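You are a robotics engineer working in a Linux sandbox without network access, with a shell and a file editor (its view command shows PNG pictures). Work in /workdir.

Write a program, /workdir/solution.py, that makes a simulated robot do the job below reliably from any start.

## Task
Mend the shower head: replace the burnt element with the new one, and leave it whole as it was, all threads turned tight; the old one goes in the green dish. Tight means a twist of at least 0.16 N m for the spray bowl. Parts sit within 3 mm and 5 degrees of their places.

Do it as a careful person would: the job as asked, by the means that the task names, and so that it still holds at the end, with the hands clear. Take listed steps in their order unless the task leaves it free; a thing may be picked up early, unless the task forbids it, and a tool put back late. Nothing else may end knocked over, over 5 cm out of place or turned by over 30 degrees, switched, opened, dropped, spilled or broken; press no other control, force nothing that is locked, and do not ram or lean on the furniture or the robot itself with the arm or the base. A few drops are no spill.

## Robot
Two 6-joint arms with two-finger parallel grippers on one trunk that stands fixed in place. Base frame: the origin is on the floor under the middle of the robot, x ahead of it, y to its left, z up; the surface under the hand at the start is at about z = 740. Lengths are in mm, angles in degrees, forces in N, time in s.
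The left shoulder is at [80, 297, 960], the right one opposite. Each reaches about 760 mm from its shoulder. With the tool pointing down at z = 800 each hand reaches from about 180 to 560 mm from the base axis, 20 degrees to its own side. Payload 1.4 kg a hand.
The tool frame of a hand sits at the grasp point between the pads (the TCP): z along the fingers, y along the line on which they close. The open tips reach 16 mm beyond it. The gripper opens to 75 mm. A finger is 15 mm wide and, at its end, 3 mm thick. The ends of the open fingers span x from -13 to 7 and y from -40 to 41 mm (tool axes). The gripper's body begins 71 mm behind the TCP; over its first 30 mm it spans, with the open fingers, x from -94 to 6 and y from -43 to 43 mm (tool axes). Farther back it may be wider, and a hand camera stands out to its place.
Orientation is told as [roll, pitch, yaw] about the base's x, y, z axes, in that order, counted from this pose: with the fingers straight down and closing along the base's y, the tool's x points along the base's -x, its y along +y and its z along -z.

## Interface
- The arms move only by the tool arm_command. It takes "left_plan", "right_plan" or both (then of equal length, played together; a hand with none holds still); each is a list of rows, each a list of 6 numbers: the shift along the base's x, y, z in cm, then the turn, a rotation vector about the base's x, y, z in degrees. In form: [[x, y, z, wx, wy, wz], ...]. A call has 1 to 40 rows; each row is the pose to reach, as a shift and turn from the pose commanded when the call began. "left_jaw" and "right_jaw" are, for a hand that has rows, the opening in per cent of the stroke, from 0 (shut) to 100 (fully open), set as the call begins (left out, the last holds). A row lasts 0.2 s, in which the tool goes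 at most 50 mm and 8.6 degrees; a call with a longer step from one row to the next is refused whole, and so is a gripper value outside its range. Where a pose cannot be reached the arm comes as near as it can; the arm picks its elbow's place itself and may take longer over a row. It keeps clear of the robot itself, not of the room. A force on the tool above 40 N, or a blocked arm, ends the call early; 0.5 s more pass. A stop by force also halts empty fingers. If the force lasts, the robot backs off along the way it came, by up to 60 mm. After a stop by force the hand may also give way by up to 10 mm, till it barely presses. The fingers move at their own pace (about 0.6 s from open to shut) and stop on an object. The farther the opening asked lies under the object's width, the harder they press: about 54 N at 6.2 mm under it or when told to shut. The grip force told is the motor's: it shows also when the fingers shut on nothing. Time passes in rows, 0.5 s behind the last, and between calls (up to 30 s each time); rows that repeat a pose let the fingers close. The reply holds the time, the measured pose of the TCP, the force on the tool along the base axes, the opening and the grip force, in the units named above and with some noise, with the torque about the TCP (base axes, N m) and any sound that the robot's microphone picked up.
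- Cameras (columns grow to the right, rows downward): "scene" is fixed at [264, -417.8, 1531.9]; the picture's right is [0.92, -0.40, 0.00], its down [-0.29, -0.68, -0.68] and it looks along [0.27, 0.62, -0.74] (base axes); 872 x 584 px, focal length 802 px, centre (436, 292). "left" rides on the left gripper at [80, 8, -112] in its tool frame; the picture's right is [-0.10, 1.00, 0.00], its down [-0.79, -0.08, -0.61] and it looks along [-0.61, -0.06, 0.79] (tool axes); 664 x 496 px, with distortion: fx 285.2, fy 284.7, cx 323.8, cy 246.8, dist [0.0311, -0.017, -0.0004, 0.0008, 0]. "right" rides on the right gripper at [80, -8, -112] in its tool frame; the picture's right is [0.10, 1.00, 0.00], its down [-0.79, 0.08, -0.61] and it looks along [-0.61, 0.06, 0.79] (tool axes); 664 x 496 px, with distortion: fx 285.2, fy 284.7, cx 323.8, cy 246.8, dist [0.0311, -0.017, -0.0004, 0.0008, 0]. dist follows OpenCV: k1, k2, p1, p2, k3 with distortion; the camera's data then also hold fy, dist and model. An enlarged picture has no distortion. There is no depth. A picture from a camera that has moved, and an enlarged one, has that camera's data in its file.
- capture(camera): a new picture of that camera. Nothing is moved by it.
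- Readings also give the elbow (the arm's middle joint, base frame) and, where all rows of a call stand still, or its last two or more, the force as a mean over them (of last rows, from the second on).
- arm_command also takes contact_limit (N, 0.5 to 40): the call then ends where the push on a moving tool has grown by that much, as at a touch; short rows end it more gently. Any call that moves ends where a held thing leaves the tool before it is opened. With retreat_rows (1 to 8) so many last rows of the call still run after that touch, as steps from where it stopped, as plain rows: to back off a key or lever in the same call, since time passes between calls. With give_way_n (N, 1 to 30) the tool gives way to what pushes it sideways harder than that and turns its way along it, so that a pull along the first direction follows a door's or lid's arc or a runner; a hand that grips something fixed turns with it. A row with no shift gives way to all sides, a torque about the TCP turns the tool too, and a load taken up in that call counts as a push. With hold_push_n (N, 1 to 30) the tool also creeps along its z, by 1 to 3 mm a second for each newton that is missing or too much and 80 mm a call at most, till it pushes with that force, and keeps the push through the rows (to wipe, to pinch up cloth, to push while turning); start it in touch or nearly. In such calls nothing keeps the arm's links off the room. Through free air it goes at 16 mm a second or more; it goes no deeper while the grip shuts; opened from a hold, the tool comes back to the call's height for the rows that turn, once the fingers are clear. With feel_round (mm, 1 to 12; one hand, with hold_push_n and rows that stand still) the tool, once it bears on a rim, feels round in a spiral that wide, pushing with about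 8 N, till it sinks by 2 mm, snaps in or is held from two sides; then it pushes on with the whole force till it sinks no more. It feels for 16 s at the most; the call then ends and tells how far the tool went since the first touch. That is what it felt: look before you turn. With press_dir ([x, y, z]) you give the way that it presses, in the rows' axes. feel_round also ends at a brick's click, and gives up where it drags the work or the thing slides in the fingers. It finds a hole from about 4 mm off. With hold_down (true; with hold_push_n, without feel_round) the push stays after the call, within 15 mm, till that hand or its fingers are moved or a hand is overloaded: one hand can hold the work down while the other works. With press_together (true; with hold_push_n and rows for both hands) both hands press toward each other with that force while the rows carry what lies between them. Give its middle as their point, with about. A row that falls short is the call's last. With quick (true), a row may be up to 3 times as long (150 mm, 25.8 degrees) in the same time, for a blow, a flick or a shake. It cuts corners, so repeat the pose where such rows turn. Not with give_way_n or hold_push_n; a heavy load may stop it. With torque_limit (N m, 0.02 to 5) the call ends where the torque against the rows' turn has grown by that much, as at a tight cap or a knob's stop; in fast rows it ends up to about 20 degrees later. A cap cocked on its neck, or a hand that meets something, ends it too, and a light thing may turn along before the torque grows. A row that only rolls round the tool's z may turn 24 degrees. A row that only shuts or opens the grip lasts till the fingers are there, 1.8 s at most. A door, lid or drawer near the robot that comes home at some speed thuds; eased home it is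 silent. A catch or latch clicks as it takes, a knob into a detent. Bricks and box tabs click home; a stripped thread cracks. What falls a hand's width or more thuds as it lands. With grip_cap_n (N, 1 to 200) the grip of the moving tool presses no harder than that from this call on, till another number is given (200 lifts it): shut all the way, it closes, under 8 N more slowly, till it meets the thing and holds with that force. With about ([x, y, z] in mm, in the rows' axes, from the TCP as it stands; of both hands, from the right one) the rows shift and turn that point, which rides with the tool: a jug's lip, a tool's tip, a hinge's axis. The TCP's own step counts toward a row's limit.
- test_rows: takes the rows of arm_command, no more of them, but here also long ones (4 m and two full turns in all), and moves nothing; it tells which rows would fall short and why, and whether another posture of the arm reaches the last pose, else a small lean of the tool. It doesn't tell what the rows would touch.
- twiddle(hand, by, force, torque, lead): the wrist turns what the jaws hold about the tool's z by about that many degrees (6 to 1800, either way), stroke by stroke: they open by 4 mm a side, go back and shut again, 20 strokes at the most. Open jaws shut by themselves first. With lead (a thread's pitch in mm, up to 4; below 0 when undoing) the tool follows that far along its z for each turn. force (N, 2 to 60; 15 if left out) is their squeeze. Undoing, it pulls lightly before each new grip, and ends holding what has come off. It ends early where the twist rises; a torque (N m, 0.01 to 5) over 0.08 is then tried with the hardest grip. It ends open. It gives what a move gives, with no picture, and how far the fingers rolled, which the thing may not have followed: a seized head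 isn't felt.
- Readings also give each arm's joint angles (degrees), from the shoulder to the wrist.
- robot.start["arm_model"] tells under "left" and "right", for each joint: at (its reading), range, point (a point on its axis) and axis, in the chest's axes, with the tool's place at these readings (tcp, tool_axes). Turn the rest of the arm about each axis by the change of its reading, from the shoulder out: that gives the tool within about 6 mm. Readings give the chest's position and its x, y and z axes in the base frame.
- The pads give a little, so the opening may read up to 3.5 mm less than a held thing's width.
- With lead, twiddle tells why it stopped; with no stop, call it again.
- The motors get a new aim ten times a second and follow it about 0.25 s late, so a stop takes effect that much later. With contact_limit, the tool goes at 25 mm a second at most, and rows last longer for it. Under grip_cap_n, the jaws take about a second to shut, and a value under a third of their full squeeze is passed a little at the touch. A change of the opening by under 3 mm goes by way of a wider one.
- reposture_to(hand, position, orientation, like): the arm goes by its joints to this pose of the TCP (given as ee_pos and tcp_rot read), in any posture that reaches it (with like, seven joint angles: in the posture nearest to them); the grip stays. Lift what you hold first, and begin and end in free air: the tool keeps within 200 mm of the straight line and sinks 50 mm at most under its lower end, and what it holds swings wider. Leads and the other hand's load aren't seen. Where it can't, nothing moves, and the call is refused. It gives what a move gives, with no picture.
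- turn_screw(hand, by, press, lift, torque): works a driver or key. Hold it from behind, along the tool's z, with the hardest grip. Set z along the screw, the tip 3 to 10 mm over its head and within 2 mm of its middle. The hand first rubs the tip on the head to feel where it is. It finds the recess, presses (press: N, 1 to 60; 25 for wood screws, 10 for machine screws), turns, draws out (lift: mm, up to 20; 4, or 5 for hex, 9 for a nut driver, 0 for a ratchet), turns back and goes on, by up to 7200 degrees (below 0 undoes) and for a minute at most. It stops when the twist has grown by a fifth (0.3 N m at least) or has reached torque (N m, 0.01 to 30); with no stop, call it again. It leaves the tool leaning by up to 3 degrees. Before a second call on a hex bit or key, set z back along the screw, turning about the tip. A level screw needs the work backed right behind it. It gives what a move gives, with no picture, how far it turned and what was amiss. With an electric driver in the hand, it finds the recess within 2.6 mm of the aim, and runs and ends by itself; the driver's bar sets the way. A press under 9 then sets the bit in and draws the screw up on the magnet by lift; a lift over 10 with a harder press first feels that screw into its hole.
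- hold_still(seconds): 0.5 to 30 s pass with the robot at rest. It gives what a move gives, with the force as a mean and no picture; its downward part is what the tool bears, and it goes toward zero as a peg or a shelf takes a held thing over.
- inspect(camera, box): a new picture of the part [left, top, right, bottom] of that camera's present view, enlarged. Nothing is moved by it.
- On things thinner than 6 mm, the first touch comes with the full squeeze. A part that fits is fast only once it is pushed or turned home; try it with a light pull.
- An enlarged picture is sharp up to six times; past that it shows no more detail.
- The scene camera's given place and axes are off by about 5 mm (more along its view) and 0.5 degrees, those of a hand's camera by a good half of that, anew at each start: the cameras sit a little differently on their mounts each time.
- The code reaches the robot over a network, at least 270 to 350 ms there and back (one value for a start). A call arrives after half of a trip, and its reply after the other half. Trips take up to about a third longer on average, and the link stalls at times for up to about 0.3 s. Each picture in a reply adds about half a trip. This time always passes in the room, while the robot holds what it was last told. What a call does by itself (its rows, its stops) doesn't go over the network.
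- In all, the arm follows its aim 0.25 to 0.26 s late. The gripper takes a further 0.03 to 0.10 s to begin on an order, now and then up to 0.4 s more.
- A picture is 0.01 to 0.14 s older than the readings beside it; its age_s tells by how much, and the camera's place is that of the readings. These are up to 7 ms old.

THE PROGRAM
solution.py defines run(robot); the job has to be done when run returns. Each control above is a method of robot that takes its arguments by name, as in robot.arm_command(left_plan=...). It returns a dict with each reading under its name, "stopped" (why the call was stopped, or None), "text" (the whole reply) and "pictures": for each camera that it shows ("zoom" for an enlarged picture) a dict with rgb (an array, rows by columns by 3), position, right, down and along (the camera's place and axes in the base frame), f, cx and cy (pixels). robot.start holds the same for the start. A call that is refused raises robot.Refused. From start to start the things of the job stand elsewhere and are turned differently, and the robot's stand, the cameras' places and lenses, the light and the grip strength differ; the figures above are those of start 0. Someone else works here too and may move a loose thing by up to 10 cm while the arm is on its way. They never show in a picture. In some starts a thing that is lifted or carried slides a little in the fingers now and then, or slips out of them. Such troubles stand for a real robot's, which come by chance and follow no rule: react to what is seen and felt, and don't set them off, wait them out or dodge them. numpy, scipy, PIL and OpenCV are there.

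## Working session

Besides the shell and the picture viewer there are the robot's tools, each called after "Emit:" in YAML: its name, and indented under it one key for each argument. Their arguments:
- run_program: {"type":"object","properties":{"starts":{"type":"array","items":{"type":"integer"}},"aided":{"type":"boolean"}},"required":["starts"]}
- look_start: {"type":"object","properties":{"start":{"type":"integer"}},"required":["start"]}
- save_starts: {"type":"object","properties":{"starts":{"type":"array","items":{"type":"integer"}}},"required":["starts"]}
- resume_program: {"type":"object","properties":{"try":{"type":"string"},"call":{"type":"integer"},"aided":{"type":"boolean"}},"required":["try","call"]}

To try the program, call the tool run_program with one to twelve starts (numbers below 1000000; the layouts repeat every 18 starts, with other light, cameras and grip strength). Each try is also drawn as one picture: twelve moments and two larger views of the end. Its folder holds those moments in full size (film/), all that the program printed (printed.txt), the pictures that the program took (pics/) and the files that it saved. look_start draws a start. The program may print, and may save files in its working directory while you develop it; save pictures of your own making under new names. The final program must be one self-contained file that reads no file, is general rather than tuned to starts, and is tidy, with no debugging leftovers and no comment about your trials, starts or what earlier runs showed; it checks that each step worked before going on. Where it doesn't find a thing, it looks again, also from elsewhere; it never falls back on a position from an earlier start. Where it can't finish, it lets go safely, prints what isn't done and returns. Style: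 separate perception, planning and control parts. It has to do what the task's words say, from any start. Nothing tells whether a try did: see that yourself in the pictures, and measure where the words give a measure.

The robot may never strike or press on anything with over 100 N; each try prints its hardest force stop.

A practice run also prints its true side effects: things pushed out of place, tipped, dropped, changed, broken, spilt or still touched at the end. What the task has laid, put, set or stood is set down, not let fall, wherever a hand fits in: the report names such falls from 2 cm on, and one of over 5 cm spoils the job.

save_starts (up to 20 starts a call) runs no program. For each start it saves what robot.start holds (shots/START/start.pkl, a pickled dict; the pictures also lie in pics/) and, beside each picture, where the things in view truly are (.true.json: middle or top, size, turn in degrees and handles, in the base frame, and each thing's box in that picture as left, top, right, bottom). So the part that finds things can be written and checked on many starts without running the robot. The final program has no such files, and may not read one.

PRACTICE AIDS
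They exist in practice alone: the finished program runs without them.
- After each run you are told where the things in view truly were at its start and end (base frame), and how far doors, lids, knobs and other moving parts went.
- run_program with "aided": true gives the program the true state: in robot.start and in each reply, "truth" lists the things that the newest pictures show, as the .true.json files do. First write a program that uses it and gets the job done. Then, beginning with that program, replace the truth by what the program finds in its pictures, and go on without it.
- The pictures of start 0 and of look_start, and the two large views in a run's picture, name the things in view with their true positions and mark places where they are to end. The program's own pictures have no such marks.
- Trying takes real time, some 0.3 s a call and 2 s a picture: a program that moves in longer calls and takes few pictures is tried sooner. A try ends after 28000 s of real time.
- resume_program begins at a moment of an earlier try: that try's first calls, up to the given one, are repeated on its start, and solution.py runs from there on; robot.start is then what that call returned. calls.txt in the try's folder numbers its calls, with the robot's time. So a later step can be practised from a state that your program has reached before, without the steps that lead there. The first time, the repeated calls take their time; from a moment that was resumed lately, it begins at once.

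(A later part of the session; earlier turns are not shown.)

```bash
cd /workdir; cat src/h_job.py
```

```text
# ======================================================================================
# The job
# ======================================================================================

STROKE = 120.0                                       # what the hand turns the bowl by at a time
FULL_THREAD = 360 * THREAD_LENGTH / THREAD_PITCH
SNUG = 0.5                                           # N m as read, the joints' friction included
PULL = 28.0                                          # what draws an element clear of the socket
TRIES = 8


class Job(Bench):
    """The steps of the repair. Each can be begun again from wherever it went wrong."""

    def __init__(self, robot):
        super().__init__(robot)
        self.watched = None              # the housing as the right camera sees it
        self.undone = 0.0                # how far the bowl is turned from tight
        self.bowl_spin = self.chamber_spin = None
        self.latched = True              # whether the socket's catch holds an element

    def prepare(self):
        self.find_shower_head()
        self.camera_on_dish()
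        self.hunt(self.new)
        for hand in self.hands:
            self.rest(hand)
            hand.calibrate()

    # ---- the right camera's view of the thread

    def watch(self):
        """Brings the right camera to where it sees the side of the housing, and finds it there."""
        hand, place = self.right, self.housing.place
        yaw = bearing(hand.side, place.p) + 20
        hand.travel(Pose(place.p + turn(Z * yaw) @ [-220, 0, 246], attitude(yaw, 36)), self.obstacles(), opening=0)
        top, height = (BOWL, self.thread_height()) if self.at_housing(self.bowl) else (CHAMBER, FLOOR)
        for reach in (100, 10):
            fit = locate(hand.look(place.at(Z * 45), 75 + reach), HOUSING_SIDE.topped(top, height), place, reach)
            place, = hand.level(fit.pose)
        if fit.share < 0.35:
            raise Trouble("the right camera can't make out the housing")
        self.watched = place

    def thread_height(self):
        return BOWL_SEAT + THREAD_PITCH * min(self.undone, FULL_THREAD) / 360

    def see_joint(self, height, reach=8.0):
        """The bowl's pose in the housing, where it is expected at a height, by the right camera."""
        view = self.right.look(self.watched.at(Z * (height + 60) / 2), (height + 60) / 2 + 25 + reach)
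        outline = locate(view, BOWL, Pose(self.watched.p + Z * height), reach)
        bowl = max(outline, fit_nozzles(view, outline.pose), key=lambda fit: fit.share + 0.4 * (fit is not outline))
        if bowl.share < 0.3:
            raise Trouble("the right camera can't make out the spray bowl")
        housing = locate(view, HOUSING_SIDE, self.watched, reach, [(BOWL, bowl.pose)], sway=(1.5, 0.3, 0.01))
        return housing.pose.inverse() @ bowl.pose

    def bowl_height(self, expected, reach=8.0):
        """How high the bowl sits on the housing. Both share an axis, which settles their distance."""
        seen = self.see_joint(expected, reach).p
        sight = self.watched.local((self.right.pose @ self.right.eye).p)
        return seen[2] - sight[2] * (seen[:2] @ sight[:2]) / (sight[:2] @ sight[:2])

    # ---- turning the bowl

    def stroke_yaws(self):
        """The yaws, from first to last in the undoing sense, over which the hand turns the bowl."""
        yaws = yaws_around("left", self.housing.place.p)
        knob = self.housing.place.at(Z * (BOWL_SEAT + self.bowl.hold + 10))
        margins = np.array([joint_margin("left", grasp_pose(knob, yaw, self.bowl.lean)) for yaw in yaws])
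        count = int(STROKE / 5) + 1
        first = int(np.argmax([margins[k:k + count].min() for k in range(len(yaws) - count + 1)]))
        return np.linspace(yaws[first], yaws[first] + STROKE, 5)

    def swing_to(self, yaw):
        """Lets go of the knob and swings the hand round it, lifted clear."""
        hand, lift = self.left, 10
        if hand.load:
            self.bowl.place, lift = hand.held, 26
            hand.open(self.bowl.opening)
        lifted = hand.pose.shifted(Z * lift)
        arc = [lifted.turned(turn(Z * a), lifted.at(PAD)) for a in np.linspace(0, yaw - hand.yaw, 20)]
        hand.hop(self.bowl.tool(Grasp(yaw), 18), [lifted], arc, pace=(8.0, BRISK[1]))
        self.sight(hand, self.bowl, 10)

    def rehearse(self, yaws):
        """Swings the open hand round the knob; returns the commands that keep it truly centred."""
        hand, way = self.left, []
        self.home_in(hand, self.bowl, Grasp(yaws[0]), 14, 3.0)
        aim = hand.pose
        for k, yaw in enumerate(yaws):
            if k:
                arc = [aim.turned(turn(Z * a), aim.at(PAD)) for a in np.linspace(0, yaw - yaws[k - 1], 7)]
                hand.follow(arc, origin=aim)
                aim = arc[-1]
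                self.sight(hand, self.bowl, 10)
            wanted = self.bowl.tool(Grasp(yaw), 14)
            way.append(Pose(aim.p + wanted.p - hand.pose.p, wanted.R @ hand.pose.R.T @ aim.R))
        return way

    def grip_knob(self, yaw):
        self.swing_to(yaw)
        self.home_in(self.left, self.bowl, Grasp(yaw), within=2.0)
        self.take(self.left, self.bowl)

    def strokes(self, sense):
        """Turns the bowl stroke by stroke (sense 1 undoes); tells after each whether it met resistance."""
        hand, yaws = self.left, self.stroke_yaws()[::sense]
        if hand.load or abs(hand.yaw - yaws[0]) > 10:
            self.swing_to(yaws[0])
        way = self.rehearse(yaws)
        for _ in range(int(2 * FULL_THREAD / STROKE)):
            self.grip_knob(yaws[0])
            before, limit = hand.yaw, 0.25 if sense < 0 else 0.45 if self.undone > STROKE / 2 else 2.0
            stop = hand.turn_along(way, sense * THREAD_PITCH * STROKE / 360, torque_limit=limit)
            self.undone += hand.yaw - before
            yield stop is not None

    def comes_off(self):
        """Lifts the held bowl a little; if the housing comes along, sets it down again."""
        self.left.shift(Z * 20)
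        if self.bowl_height(BOWL_SEAT + THREAD_LENGTH + 10, 14) > BOWL_SEAT + THREAD_LENGTH + 4:
            self.undone = FULL_THREAD
            return True
        self.left.shift(-Z * 20)
        return False

    def unscrew(self):
        hand, bowl = self.left, self.bowl
        self.watch()
        if self.undone >= FULL_THREAD:
            self.fetch(hand, bowl)
            if self.comes_off():
                return
        else:
            self.reach_for(hand, bowl, Grasp(self.stroke_yaws()[0]))
        if self.bowl_spin is None:
            self.bowl_spin = bowl.place.yaw + FULL_THREAD
            self.adopt(Pose(bowl.place.p - Z * BOWL_SEAT, self.housing.place.R))
        for resisted in self.strokes(1):
            if self.undone > FULL_THREAD - resisted * STROKE and self.comes_off():
                return
        raise Trouble("the spray bowl doesn't come off")

    # ---- taking apart

    def park(self, part, lift):
        """Stands a part aside, lifted clear of what is in the housing, unless it already is aside."""
        hand = self.left
        if hand.load is part or self.from_housing(self.find(part).middle) < part.shape.radius + 130:
            self.fetch(hand, part)
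            if self.from_housing(hand.held.p) < 45:
                hand.shift(Z * lift)
            self.put_aside(hand, hand)

    def remove_bowl(self):
        if self.left.load is None and self.at_housing(self.find(self.bowl)):
            self.unscrew()
        self.park(self.bowl, 42)
        self.rest(self.right)

    def remove_chamber(self):
        if self.chamber_spin is None:
            self.chamber_spin = self.chamber.place.yaw
        self.park(self.chamber, 66)

    def see_in_housing(self, hand, part, reach=5.0):
        """Looks at a part and at the housing under it; returns the part's pose in the housing."""
        if hand.load is part:
            if not self.check_grip(hand):
                raise Trouble(f"the {part.name} can't be made out in the fingers")
            part.place = hand.held
        else:
            self.sight(hand, part)
        if part is self.bowl:
            seen = self.see_joint(self.housing.place.local(part.place.p)[2], reach + 5)
            axes = self.housing.place.R
            self.housing.place = Pose(part.place.p - axes @ seen.p, axes)
            return seen
        view = hand.look(self.housing.place.at(Z * SOCKET_TOP), 50 + reach)
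        others = [(part.shape, part.place)]
        if part is self.chamber:
            others.append((ELEMENT, self.housing.place.shifted(Z * ELEMENT_SEAT)))
        fit = locate(view, HOUSING, self.housing.place, reach, others)
        if fit.share < 0.4:
            raise Trouble("the housing can't be made out")
        self.housing.place, part.place = hand.level(fit.pose, part.place)
        return self.housing.place.inverse() @ part.place

    def brace_yaw(self, hand):
        return bearing(hand.side, self.housing.place.p) + (12 if hand is self.right else -12)

    def brace(self, hand):
        """Holds the housing down with the shut fingers laid on its rim."""
        yaw, housing = self.brace_yaw(hand), copy.copy(self.housing)
        axes = attitude(yaw, 50, 90 if hand is self.right else -90)

        def over_rim(lift):
            tip = housing.place.at(Z * (RIM + lift)) - 38 * turn(Z * yaw) @ X
            return Pose(tip - axes @ Z * FINGERTIP, axes)
        hand.travel(over_rim(60), self.obstacles(), opening=0)
        for lift, reach in ((22, 55), (6, 8)):
            self.sight(hand, housing, reach)
            hand.hop(over_rim(lift), pace=STEADY)
        hand.press(10, 3.0, hold_down=True)

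    def catch_holds(self):
        """Whether the socket holds an element: its catch snaps as it takes and pops as it lets go."""
        for sound in re.findall("snap|pop", self.rig.listen()):
            self.latched = sound == "snap"
        return self.latched

    def housing_follows(self, hand):
        """Looks whether the housing has come up with the lifted element; if so, sets it down again."""
        self.housing.place = Pose(hand.held.p - Z * (ELEMENT_SEAT + PULL / 2), self.housing.place.R)
        seen = self.see_in_housing(hand, hand.load, PULL).p
        self.latched = seen[2] < SOCKET_TOP + 2 and np.hypot(*seen[:2]) < 8
        if self.latched:
            hand.shift(-Z * PULL)
            self.housing.place = Pose(hand.held.p - Z * ELEMENT_SEAT, self.housing.place.R)
        return self.latched

    def pulling_hands(self):
        """The hand that pulls the burnt element, the one that braces, and what keeps them apart."""
        plans = []
        for hand, helper, sense in ((self.left, self.right, -1), (self.right, self.left, 1)):
            def apart(tool, hand=hand, helper=helper, sense=sense):
                return sense * (tool_yaw(hand.side, tool) - self.brace_yaw(helper)) - 74
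            grasp, merit = self.best_grasp(hand, self.burnt, apart)
            grip = self.burnt.tool(grasp).inverse() @ self.burnt.place
            plans.append((min(merit, self.into_dish(hand, grip)[0] - 2), hand, helper, apart))
        return max(plans, key=lambda plan: plan[0])[1:]

    def pull_burnt(self):
        hand, helper, apart = self.pulling_hands()
        self.rest(hand)
        self.brace(helper)
        self.fetch(hand, self.burnt, apart)
        hand.shift(Z * PULL)
        if self.catch_holds() and self.housing_follows(hand):
            raise Trouble("the burnt element doesn't come out")
        hand.shift(Z * 10)
        helper.back_off()
        self.rest(helper)

    def into_dish(self, hand, grip):
        """The merit and the tool pose of the best way to set the burnt element into the dish.

        It can't stand on its pins, so it goes in slanting, with room to lie down across the
        middle; where the dish juts out over the board's edge, it goes on the board's side.
        """
        at = self.housing.place.local(self.dish.p)[:2]
        inward = np.clip(np.clip(at, BOARD_SPAN[0] + 30, BOARD_SPAN[1] - 30) - at, -12, 12)
        middle = self.dish.p + self.housing.place.R @ [*inward, 0]
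        body, obstacles, plans = Body(self.burnt.opening), self.obstacles(self.burnt, self.dish), []
        for yaw, lean, roll in itertools.product((-20, 0, 20), range(12, 55, 6), (-40, -20, 0, 20, 40)):
            tool = Pose(R=attitude(bearing(hand.side, middle) + yaw, lean, roll))
            place = tool @ grip
            foot = middle - 0.8 * min(place.tilt, 28) * unit(flat(place.axis))
            tool = tool.shifted(foot - place.p + Z * (place.p[2] - load_pegs(ELEMENT, place)[:, 2].min()))
            merit = ease(hand.side, [tool.shifted(Z * lift) for lift in (0, 45)], body, obstacles)
            neat = (min(place.tilt, 30) / 8 - max(np.linalg.norm(foot - self.dish.p) - 26, 0)
                    - (abs(yaw) + abs(roll)) / 40)
            plans.append((merit > 0, merit + neat, merit, tool))
        return max(plans, key=lambda plan: plan[:2])[2:]

    def get_over_dish(self, hand):
        """Finds the dish with the hand's own camera."""
        for _ in range(4):
            aimed = self.dish
            self.hover(hand, aimed.p, 250)
            if not self.see_dish(hand):
                self.see_dish(self.scene)
            elif np.linalg.norm(self.dish.p - aimed.p) < 45:
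                return
        raise Trouble("the green dish isn't to be seen")

    def lay_in_dish(self, hand):
        self.get_over_dish(hand)
        self.check_grip(hand)
        merit, tool = self.into_dish(hand, hand.grip)
        if merit < 0:
            self.put_aside(hand, self.left if hand is self.right else self.right)
            raise Trouble("the dish is out of this hand's reach")
        hand.travel(tool.shifted(Z * 24), self.obstacles())
        hand.press(2, 3.6)
        self.burnt.place = hand.held
        self.let_go(hand, self.burnt, 50)

    def burnt_in_dish(self):
        """Looks into the dish; if the burnt element isn't there, looks where else it is."""
        if dish_filled(self.camera_on_dish().look(self.dish.p, 90), self.dish):
            self.burnt.place, self.burnt.missing = Pose(self.dish.p), False
            return True
        self.hunt(self.burnt)
        return np.abs(self.dish.local(self.burnt.middle)[:2]).max() < 45

    def discard_burnt(self):
        burnt = self.burnt
        if self.catch_holds():
            self.pull_burnt()
        elif burnt in self.unheld():
            if self.burnt_in_dish():
                return
            grip = grasp_pose(Z * burnt.hold, 0, burnt.lean).inverse()
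            hand = self.left if self.into_dish(self.left, grip)[0] > 3 else self.right
            self.come_to(hand, burnt, any_way=True)
            self.take(hand, burnt)
        self.lay_in_dish(self.left if self.left.load else self.right)
        if not self.burnt_in_dish():
            raise Trouble("the burnt element isn't in the dish")

    # ---- putting together

    def carry_over(self, hand, top, yaw):
        """Carries the held part, upright, to over the housing, whose contents end at `top`."""
        place = hand.standing_on(self.housing.place.at(Z * (top + HEADROOM)), yaw)
        hand.travel(hand.holding(place), self.obstacles())

    def line_up(self, hand, height, within, spin=None, reach=5.0):
        """Brings the held part over the housing's middle by sight, upright and with a given spin."""
        for attempt in range(8):
            seen = self.see_in_housing(hand, hand.load, 5.0 if attempt else reach)
            twist = 0.0 if spin is None else wrap(spin - seen.yaw)
            slack = 1 + 0.15 * attempt
            foot = self.housing.place.at(Z * height)
            if abs(twist) > 1.2 * slack or seen.tilt > 2.0 * slack:
                hand.hop(hand.holding(hand.standing_on(foot, hand.yaw + twist)))
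            elif np.hypot(*seen.p[:2]) > within * slack or abs(seen.p[2] - height) > 2.5 * slack:
                hand.hop(hand.pose.shifted(foot - hand.held.p))
            else:
                return

    def plugging(self, hand, grip):
        """The merit and the spin of the easier way to plug in the element, held with a grip."""
        obstacles, body = self.obstacles(self.new), Body(self.new.opening)
        return max((ease(hand.side, [self.housing.place @ Pose(Z * h, turn(Z * spin)) @ grip.inverse()
                                     for h in (ELEMENT_SEAT, 65)], body, obstacles), spin) for spin in (0, 180))

    def see_pins(self, hand):
        """Notes how the new element's pins are turned; tells whether they could be seen."""
        new = self.new
        pins = fit_pins(hand.look(new.place.at(Z * PIN_LENGTH), 25), hand.held if hand.load else new.place)
        if pins.share > 0.4:
            new.place, hand.grip = pins.pose, hand.pose.inverse() @ pins.pose
        return pins.share > 0.4

    def take_new(self, hand):
        """Takes the new element so that the wrist can turn its pins to the socket's holes."""
        new = self.new
        self.come_to(hand, new)

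        def pluggable(tool):
            return self.plugging(hand, tool.inverse() @ new.place)[0]
        if self.see_pins(hand) and pluggable(hand.pose) < 7:
            grasp, merit = self.best_grasp(hand, new, pluggable)
            if merit > pluggable(hand.pose) + 1:
                hand.shift(Z * 22)
                self.home_in(hand, new, grasp, 22, 3.0)
                self.home_in(hand, new, grasp)
        self.take(hand, new)

    def clicks_in(self, hand, twist):
        """Lowers the new element's pins onto the holes, and presses it home if they go in."""
        self.line_up(hand, SOCKET_TOP + 3, 0.7, self.plugging(hand, hand.grip)[1] + twist)
        hand.shift(-Z * 7)
        hand.press(4, 1.6)
        if self.catch_holds():
            return True
        if self.see_in_housing(hand, self.new).p[2] > SOCKET_TOP - 3.2:
            hand.shift(Z * 10)
            return False
        hand.press(7, 2.0)
        if self.catch_holds():
            return True
        hand.shift(Z * PULL)
        return self.housing_follows(hand)

    def take_afresh(self, hand):
        self.put_aside(hand, hand)
        raise Trouble("the new element sits badly in the fingers")

    def insert_new(self):
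        hand, new = self.left, self.new
        if self.catch_holds():
            return
        if hand.load is None:
            self.take_new(hand)
        elif not self.check_grip(hand) or angle_between(hand.grip.axis, -Z) > LOW_LEAN + 9:
            self.take_afresh(hand)
        self.stand_up(hand)
        spin = self.plugging(hand, hand.grip)[1]
        self.carry_over(hand, RIM, hand.yaw + wrap(self.housing.place.yaw + spin - hand.held.yaw))
        self.line_up(hand, 60, 4.0, reach=30)
        if not self.see_pins(hand):
            self.take_afresh(hand)
        self.housing.place = fit_holes(hand.look(self.housing.place.at(Z * SOCKET_TOP), 28), self.housing.place)
        if not any(self.clicks_in(hand, twist) for twist in (0, -3.5, 3.5, -7, 7)):
            raise Trouble("the new element doesn't click in")
        new.place, new.missing = hand.held, False
        self.let_go(hand, new)
        if not (self.seated(hand, new, ELEMENT_SEAT) and self.catch_holds()):
            raise Trouble("the new element doesn't sit right")

    def seated(self, hand, part, height):
        seen = self.see_in_housing(hand, part, 8)
        return np.linalg.norm(seen.p - Z * height) < 3 and seen.tilt < 4

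    def check_catch(self):
        if not self.catch_holds():
            self.new.missing = True
            raise Trouble("the new element has come out of its socket")

    def refit_chamber(self):
        hand, chamber = self.left, self.chamber
        if not self.catch_holds():
            self.park(chamber, 66)
            self.insert_new()
        self.fetch(hand, chamber)
        ahead = bearing(hand.side, self.housing.place.p)
        yaw = hand.yaw + wrap(self.chamber_spin - hand.held.yaw)
        self.carry_over(hand, ELEMENT_SEAT + ELEMENT.height, yaw if abs(yaw - ahead) < 60 else ahead)
        self.check_catch()
        self.line_up(hand, 92, 3.0, reach=25)
        self.line_up(hand, SOCKET_TOP + 4, 0.9)
        hand.press(3, 2.0)
        self.check_catch()
        if self.see_in_housing(hand, chamber).p[2] > FLOOR + 2.5:
            hand.shift(Z * 60)
            raise Trouble("the chamber doesn't go down over the socket")
        self.let_go(hand, chamber)
        if not self.seated(hand, chamber, FLOOR):
            raise Trouble("the chamber doesn't sit right")

    def seat_bowl(self):
        """Sets the bowl on the thread, turned as it was when it came off, and gives it a first turn."""
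        hand, bowl = self.left, self.bowl
        middle = self.stroke_yaws()[2]
        self.watch()
        wanted = middle - wrap(self.bowl_spin - bowl.place.yaw)
        self.fetch(hand, bowl, lambda tool: 12 - min(abs(wrap(tool_yaw(hand.side, tool) - wanted)), 30) / 8)
        yaw = middle + wrap(hand.yaw + self.bowl_spin - hand.held.yaw - middle, NOZZLE_PERIOD)
        self.carry_over(hand, FLOOR + CHAMBER.height, yaw)
        self.line_up(hand, 98, 8.0, reach=20)
        hand.hop(hand.holding(hand.standing_on(self.housing.place.at(Z * 58), yaw)))
        self.line_up(hand, 51, 1.0)
        hand.press(3, 2.0)
        if self.see_in_housing(hand, bowl).p[2] > self.thread_height() + 2.5:
            raise Trouble("the spray bowl doesn't go down onto the thread")
        before, axis = hand.yaw, hand.held.p
        arc = (hand.pose.turned(turn(-Z * angle), axis) for angle in np.arange(0, STROKE + 1, 5))
        hand.follow(list(itertools.takewhile(lambda pose: joint_margin(hand.side, pose) > 15, arc)))
        self.undone += hand.yaw - before

    def snug(self):
        """Twists the bowl on in small steps till it is well tight."""
        hand, yaws = self.left, self.stroke_yaws()
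        if hand.yaw < yaws[1]:
            self.grip_knob(yaws[2])
        for _ in range(9):
            before = hand.yaw
            hand.follow([hand.pose.turned(turn(-Z * 2.5), hand.pose.at(PAD))], pace=GENTLE)
            self.undone += hand.yaw - before
            if hand.reading("torque")[2] > SNUG:
                return True
        return False

    def refit_bowl(self):
        hand, bowl = self.left, self.bowl
        if hand.load is None and self.at_housing(self.find(bowl)) and self.undone < FULL_THREAD - STROKE:
            self.watch()
            self.reach_for(hand, bowl, Grasp(self.stroke_yaws()[-1]))
        else:
            if hand.load or self.at_housing(bowl):
                self.undone = FULL_THREAD
                self.remove_bowl()
            self.seat_bowl()
        for resisted in self.strokes(-1):
            if resisted or self.undone < FULL_THREAD / 2:
                height = self.bowl_height(self.thread_height())
                if height > max(self.thread_height() + 3, BOWL_SEAT + THREAD_LENGTH - 1.5):
                    self.undone = FULL_THREAD
                    raise Trouble("the thread hasn't taken")
                if resisted and height < BOWL_SEAT + 1.5 and self.snug():
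                    break
        else:
            raise Trouble("the spray bowl doesn't get tight")
        bowl.place = hand.held
        self.let_go(hand, bowl, 45)

    # ---- running the steps

    def free_hands(self):
        """After a mishap: lets go of what the housing holds fast and takes the empty hands away."""
        for hand in self.hands:
            part = hand.load
            if part is None:
                if hand.pose.p[2] < BOARD_TOP + 140:
                    hand.back_off()
            elif self.from_housing(hand.held.p) < 45 and self.housing.place.local(hand.held.p)[2] < RIM + 3:
                if part is self.bowl or (part.shape is ELEMENT and self.catch_holds()):
                    part.place = hand.held
                    self.let_go(hand, part)
        for hand in self.hands[::-1]:
            self.rest(hand)

    def attempt(self, step):
        for number in range(TRIES):
            try:
                if number:
                    self.free_hands()
                step()
                return True
            except Trouble as trouble:
                print(f"Trouble: {trouble}")
        return False

    def withdraw(self):
        """Puts down whatever is still held and takes both hands away."""
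        for hand in self.hands:
            if hand.load:
                self.put_aside(hand, hand)
            self.rest(hand)

    def work(self):
        steps = [(self.prepare, "finding the parts"),
                 (self.remove_bowl, "taking off the spray bowl"),
                 (self.remove_chamber, "taking out the chamber"),
                 (self.discard_burnt, "putting the burnt element in the dish"),
                 (self.insert_new, "plugging in the new element"),
                 (self.refit_chamber, "putting back the chamber"),
                 (self.refit_bowl, "screwing the spray bowl on tight")]
        left_over = [words for _, words in itertools.dropwhile(lambda step: self.attempt(step[0]), steps)]
        if left_over:
            self.attempt(self.free_hands)
        if not self.attempt(self.withdraw):
            left_over.append("taking the hands away")
        print(f"Not done: {', '.join(left_over)}." if left_over else "The shower head is mended.")


def run(robot):
    Job(robot).work()
```

```bash
cd /workdir; cat src/g_bench.py
```

```text
# ======================================================================================
# Handling: finding, taking and putting down parts
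# ======================================================================================

Grasp = namedtuple("Grasp", "yaw lean hold", defaults=(None, None))
LOW_LEAN = 54.0                        # from which the hand's camera sees under what is held


class Part:
    """A part: its shape and colour, how it is held, and where it was last seen."""

    def __init__(self, name, shape, colour=None, hold=0.0, width=0.0, lean=30.0, force=40.0):
        self.name, self.shape, self.colour = name, shape, colour
        self.hold, self.width, self.lean, self.force = hold, width, lean, force
        self.place, self.missing = None, False

    @property
    def middle(self):
        return self.place.at(Z * self.shape.height / 2)

    @property
    def opening(self):
        return min(self.width + (16 if self.place.lying else 24), FULL_OPENING)

    def lose(self, last_place):
        self.place, self.missing = last_place, True

    def tool(self, grasp, lift=0.0):
        """The tool pose of a grasp, whose yaw and lean count as if the part were first stood upright.

        For a lying part the yaw counts from the heading of its top.
        """
        point = self.place.at(Z * (grasp.hold or self.hold))
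        pose = grasp_pose(point, grasp.yaw + self.place.lying * heading(self.place.axis), grasp.lean or self.lean)
        if self.place.tilt > 8:
            pose = pose.turned(swing(Z, self.place.axis), point)
            lift += 2 + 12 * abs(pose.R[2, 1])
        return pose.shifted(Z * lift)

    def grasps(self, side, any_way):
        """The grasps to choose from; unless `any_way`, those with which it can be held upright."""
        if not self.place.lying:
            return [Grasp(yaw, lean) for yaw in yaws_around(side, self.place.p) for lean in np.arange(self.lean, 61, 6)]
        if not any_way:
            return [Grasp(yaw, LOW_LEAN) for yaw in (0, -10, 10, -20, 20)]
        return [Grasp(yaw, lean + slant, hold) for yaw, lean in ((0, 90), (180, -90))
                for slant in (-15, 0, 15, 30, 45) for hold in (self.hold, self.shape.height / 2)]


class Bench:
    """Both hands and what they know of the work board."""

    def __init__(self, robot):
        self.rig = Rig(robot)
        self.hands = self.left, self.right = Hand(self.rig, "left"), Hand(self.rig, "right")
        self.scene = SceneCamera(self.rig)
        self.housing = Part("housing", HOUSING)
        self.bowl = Part("spray bowl", BOWL, is_blue, hold=69.5, width=33, lean=32)
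        self.chamber = Part("chamber", CHAMBER, is_dull, hold=38, width=53, force=30)
        self.burnt = Part("burnt element", ELEMENT, is_dull, hold=38, width=31, force=45)
        self.new = Part("new element", ELEMENT, is_red, hold=38, width=31, lean=LOW_LEAN, force=45)
        self.parts = [self.bowl, self.chamber, self.burnt, self.new]
        self.dish = None
        self.clutter = []

    # ---- what is where

    def unheld(self):
        return [part for part in self.parts if part.place and part not in (self.left.load, self.right.load)]

    def obstacles(self, *without):
        housing = self.housing.place
        if housing is None:
            return Obstacles([(*WORK_AREA.mean(0), BOARD_TOP + 115, 600)])
        posts = [(*housing.p[:2], BOARD_TOP + RIM, 53)] + [(*point[:2], BOARD_TOP + 12, 25) for point in self.clutter]
        posts += [(*housing.at([x, y, 0])[:2], BOARD_TOP + 33, radius) for x, y, radius in CRADLE]
        if self.dish and self.dish not in without:
            posts += [(*self.dish.at([x, y, 0])[:2], BOARD_TOP + 22, 34) for x in (-28, 28) for y in (-28, 28)]
        for part in self.unheld():
            if part not in without:
                droop = part.shape.radius * np.hypot(*part.place.axis[:2])
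                posts += [(*(part.place.at(Z * h) + Z * droop), part.shape.radius) for h in (0, part.shape.height)]
        return Obstacles(posts, housing)

    def from_housing(self, point):
        return np.linalg.norm(flat(point - self.housing.place.p))

    def at_housing(self, part):
        return self.from_housing(part.middle) < 45

    def board_spots(self, xs, ys):
        """Points of the board, given from the housing."""
        return [flat(self.housing.place.at([x, y, 0])) + Z * BOARD_TOP for x in xs for y in ys]

    def note_head(self, housing):
        """Notes the place of the closed shower head and of what is in it."""
        self.housing.place = housing
        self.chamber.place, self.burnt.place = housing.shifted(Z * FLOOR), housing.shifted(Z * ELEMENT_SEAT)

    def adopt(self, housing):
        """Notes where the left hand finds the head, and moves along what was seen from afar."""
        offset = flat(housing.p - self.housing.place.p)
        self.scene.offset += offset
        self.dish, self.new.place = self.dish.shifted(offset), self.new.place.shifted(offset)
        self.clutter = [point + offset for point in self.clutter]
        self.note_head(housing)

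    # ---- searching

    def rest(self, hand):
        outward = 1 if hand is self.left else -1
        goal = Pose([165, 500 * outward, 960], attitude(60 * outward, 5))
        hand.tilt = np.eye(3)
        if hand.load is None and np.linalg.norm(hand.pose.p - goal.p) > 30:
            hand.travel(goal, self.obstacles(), FULL_OPENING)

    def hover(self, hand, point, distance):
        """Brings a hand's camera to where it looks down on a point."""
        goal, obstacles = viewpoint(hand.side, point, distance), self.obstacles()
        hand.travel(goal.shifted(Z * max(obstacles.lift(hand.body.pegs(goal), HEADROOM), 0)), obstacles)

    def views(self):
        """Cameras to search with, from one place after another."""
        for hand in self.hands:
            self.rest(hand)
        yield self.scene
        for hand, y in ((self.left, 340), (self.left, 130), (self.right, -90), (self.right, 60)):
            if hand.load is None:
                self.hover(hand, np.array([470.0, y, BOARD_TOP]), 340)
                yield hand
                self.rest(hand)
        yield self.scene

    def find_shower_head(self):
        for camera in self.views():
            wide = camera.look()
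            for knob in patches(wide, is_blue, BOARD_TOP + 102, 120)[:3]:
                guess = Pose([*knob[:2], BOARD_TOP + BOWL_SEAT])
                view = camera.look(guess.at(Z * 20), 125)
                fit = locate(view, BOWL, guess, 45)
                handle = find_handle(view, fit.pose) if fit.share > 0.4 else None
                if handle is not None:
                    self.bowl.place = Pose(at_height(view, fit.pose, BOWL, guess.p[2] + BOWL.height / 2).p)
                    self.note_head(Pose(self.bowl.place.p - Z * BOWL_SEAT, turn(Z * handle)))
                    low, high = BOARD_SPAN + [[30, 30], [-30, -30]]
                    wood = ((point, self.housing.place.local(point)[:2])
                            for point in patches(wide, is_wood, BOARD_TOP + 8, 400))
                    self.clutter = [point for point, at in wood
                                    if np.all((at > low) & (at < high)) and np.linalg.norm(at) > 125]
                    return
        raise Trouble("the shower head isn't to be seen")

    def see_dish(self, camera):
        """Looks for the dish: near its last place if it has one, then anywhere."""
        view = camera.look()
        for near in ([self.dish.p] if self.dish else []) + patches(view, is_green, BOARD_TOP + 16, 1500)[:2]:
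            fit = find_dish(view, near, 130)
            if fit.share > 0.45:
                self.dish = fit.pose
                return True
        return False

    def camera_on_dish(self):
        for camera in self.views():
            if self.see_dish(camera):
                return camera
        raise Trouble("the green dish isn't to be seen")

    def hunt(self, part):
        """Searches the whole board for a part, standing or lying."""
        spots = self.board_spots(range(-180, 181, 60), range(-360, 361, 60))
        for camera in self.views():
            for spot in likely_spots(camera.look(), part.shape, part.colour, spots)[:4]:
                view = camera.look(spot + Z * part.shape.height / 2, part.shape.height + 25)
                fit = fit_resting(view, part.shape, part.colour, spot)
                if fit.share < 0.55:
                    continue
                height = BOARD_TOP + (part.shape.radius if fit.pose.lying else part.shape.height / 2)
                part.place = at_height(view, fit.pose, part.shape, height + BOWL_SEAT)
                if not self.at_housing(part):
                    part.place = at_height(view, fit.pose, part.shape, height)
                part.missing = False
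                return
        raise Trouble(f"the {part.name} isn't to be seen")

    def find(self, part):
        if part.missing or part.place is None:
            self.hunt(part)
        return part

    # ---- looking closely

    def close_look(self, hand, part, guess, reach, sway):
        """Fits a part's shape in an enlarged picture of the place where it should be."""
        view = hand.look(guess.at(Z * part.shape.height * 0.55), 1.3 * max(part.shape.radius, 26) + reach)
        fit = locate(view, part.shape, hand.held if hand.load is part else guess, reach, sway=sway)
        if part is self.bowl:
            return fit_nozzles(view, fit.pose)
        return fit if hand.load is part else right_way_round(view, part.shape, fit)

    def sight(self, hand, part, reach=8.0):
        """Looks at a part near its last place and notes where it is."""
        fit = self.close_look(hand, part, part.place, reach, (20.0, 5.0, 0.01))
        if fit.share < 0.45:
            part.missing = True
            raise Lost(f"the {part.name} isn't where it was")
        believed, part.place = part.place, hand.level(fit.pose)[0] if fit.pose.tilt < 8 else fit.pose
        if part.place.axis @ believed.axis < 0:
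            raise Trouble(f"the {part.name} lies the other way round")

    def check_grip(self, hand):
        """Looks at the held part and notes how it sits in the fingers; tells whether it could be seen."""
        best = Fit(None)
        for reach in (8.0, 24.0):
            if best.share < 0.62:
                fit = self.close_look(hand, hand.load, hand.held, reach, (10.0, 10.0, 0.01))
                best = max(best, Fit(hand.pose.inverse() @ fit.pose, fit.share), key=lambda fit: fit.share)
        if best.share > 0.4:
            hand.grip = best.pose
        return best.share > 0.4

    # ---- taking

    def best_grasp(self, hand, part, limit=None, any_way=False):
        """The easiest grasp and its merit; `limit` caps the merit of a tool pose."""
        inside = [other for other in self.unheld() if np.linalg.norm(flat(other.middle - part.middle)) < 25]
        body, obstacles = Body(part.opening), self.obstacles(part, *inside)
        plans = []
        for grasp in part.grasps(hand.side, any_way):
            tool = part.tool(grasp)
            merit = min(ease(hand.side, [tool, tool.shifted(Z * 50)], body, obstacles), limit(tool) if limit else 99)
            awkward = (abs(tool_yaw(hand.side, tool) - bearing(hand.side, tool.p)) / 200 + 10 * abs(tool.R[2, 1])
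                       + angle_between(tool.axis, -Z) / 40)
            plans.append((merit - awkward, grasp, merit))
        return max(plans, key=lambda plan: plan[0])[1:]

    def home_in(self, hand, part, grasp, lift=0.0, within=1.5, opening=None):
        """Brings the open fingers to a part, or over it, by sight."""
        for attempt in range(5):
            goal = part.tool(grasp, lift)
            if attempt and np.linalg.norm(goal.p - hand.pose.p) < within + 0.2 * attempt:
                return
            hand.hop(goal, opening=opening)
            if hand.reading("wrist_force")[2] > 12:
                hand.shift(Z * 20)
            self.sight(hand, part)

    def reach_for(self, hand, part, grasp):
        """Comes from afar to just over a part."""
        hand.travel(part.tool(grasp, 45), self.obstacles(), FULL_OPENING)
        self.sight(hand, part, 48)
        self.home_in(hand, part, grasp, 22, 3.0, part.opening)

    def come_to(self, hand, part, limit=None, any_way=False):
        """Brings the open fingers round a part; one that lies badly for this is first moved aside."""
        grasp, merit = self.best_grasp(hand, self.find(part), limit, any_way)
        if merit < 0 and (part.place.lying or not self.at_housing(part)):
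            merits = {other: self.best_grasp(other, part, any_way=True)[1] for other in self.hands}
            mover = hand if merits[hand] > 0 else max(merits, key=merits.get)
            if merits[mover] > merit + 2:
                self.move_aside(mover, part, hand)
                grasp, _ = self.best_grasp(hand, part, limit, any_way)
        self.reach_for(hand, part, grasp)
        self.home_in(hand, part, grasp)

    def take(self, hand, part):
        hand.close(part.force)
        if abs(hand.width - part.width) > 5:
            self.let_go(hand, part)
            part.lose(part.place)
            raise Lost(f"the fingers missed the {part.name}")
        hand.load, hand.grip = part, hand.pose.inverse() @ part.place

    def stand_up(self, hand):
        """Lifts a part that was taken lying and turns it upright."""
        if hand.held.lying:
            obstacles = self.obstacles()
            goal = hand.holding(hand.standing_on(hand.held.p + Z * 25, bearing(hand.side, hand.held.p)))
            hand.travel(goal.shifted(Z * max(obstacles.lift(hand.body.pegs(goal), HEADROOM), 0)), obstacles)

    def fetch(self, hand, part, limit=None):
        """Takes a part, wherever it is, and holds it upright."""
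        if hand.load is not part:
            self.come_to(hand, part, limit)
            self.take(hand, part)
        self.stand_up(hand)

    # ---- putting down

    def let_go(self, hand, part, lift=30.0):
        hand.open(part.opening)
        hand.shift(Z * lift, STEADY)

    def parking_place(self, hand, taker):
        """Where to stand the hand's load, out of the way of the work and in reach of `taker`."""
        part, obstacles = hand.load, self.obstacles()

        def merit(spot):
            tools = {side: grasp_pose(spot + Z * part.hold, bearing(side, spot), part.lean)
                     for side in (hand.side, taker.side)}
            away = self.from_housing(spot)
            return (min(obstacles.clearance(load_pegs(part.shape, Pose(spot))) - 55, 0)
                    + min(away - part.shape.radius - 192, 0) - away / 20
                    + min(35, *(joint_margin(side, tool) for side, tool in tools.items()))
                    + min(obstacles.clearance(hand.body.pegs(tools[hand.side])), 30))
        spot = max(self.board_spots(range(-40, 161, 20), range(-280, 281, 20)), key=merit)
        return hand.standing_on(spot, bearing(hand.side, spot))

    def laying_place(self, hand, taker):
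        """Where to lay the hand's load so that `taker` can take it and stand it up."""
        part, obstacles = hand.load, self.obstacles()
        body, trial = Body(part.width + 16), copy.copy(part)

        def merit(place):
            trial.place = place
            taking = ease(taker.side, [trial.tool(Grasp(0, LOW_LEAN), lift) for lift in (0, 50)], body, obstacles)
            laying = ease(hand.side, [hand.holding(place).shifted(Z * lift) for lift in (0, 40)], body, obstacles)
            return min(taking, laying) - np.linalg.norm(place.p - hand.held.p) / 120
        spots = [spot for spot in self.board_spots(range(-70, 141, 30), range(-300, 301, 30))
                 if obstacles.clearance(np.array([[*spot, part.shape.height / 2]])) > 20]
        return max((hand.lying_on(spot, yaw) for spot in spots for yaw in yaws_around(hand.side, spot)[::3]), key=merit)

    def put_down(self, hand, place):
        """Sets the held part down at a pose and lets go."""
        part = hand.load
        hand.travel(hand.holding(place).shifted(Z * HEADROOM), self.obstacles())
        if self.check_grip(hand):
            hand.follow([hand.holding(place).shifted(Z * 12)], pace=GENTLE)
        hand.press(2, 3.6)
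        part.place = hand.held
        self.let_go(hand, part)
        self.sight(hand, part, 12)

    def put_aside(self, hand, taker):
        """Stands the load aside, or lays it there if it is an element or was taken lying."""
        laid = hand.held.lying or hand.load.shape is ELEMENT
        self.put_down(hand, (self.laying_place if laid else self.parking_place)(hand, taker))
        if hand is not taker:
            self.rest(hand)

    def move_aside(self, mover, part, taker):
        """Takes a part in whatever way is easiest and puts it where `taker` gets at it."""
        if mover is not taker:
            self.rest(taker)
        grasp, _ = self.best_grasp(mover, part, any_way=True)
        self.reach_for(mover, part, grasp)
        self.home_in(mover, part, grasp)
        self.take(mover, part)
        self.put_aside(mover, taker)
```

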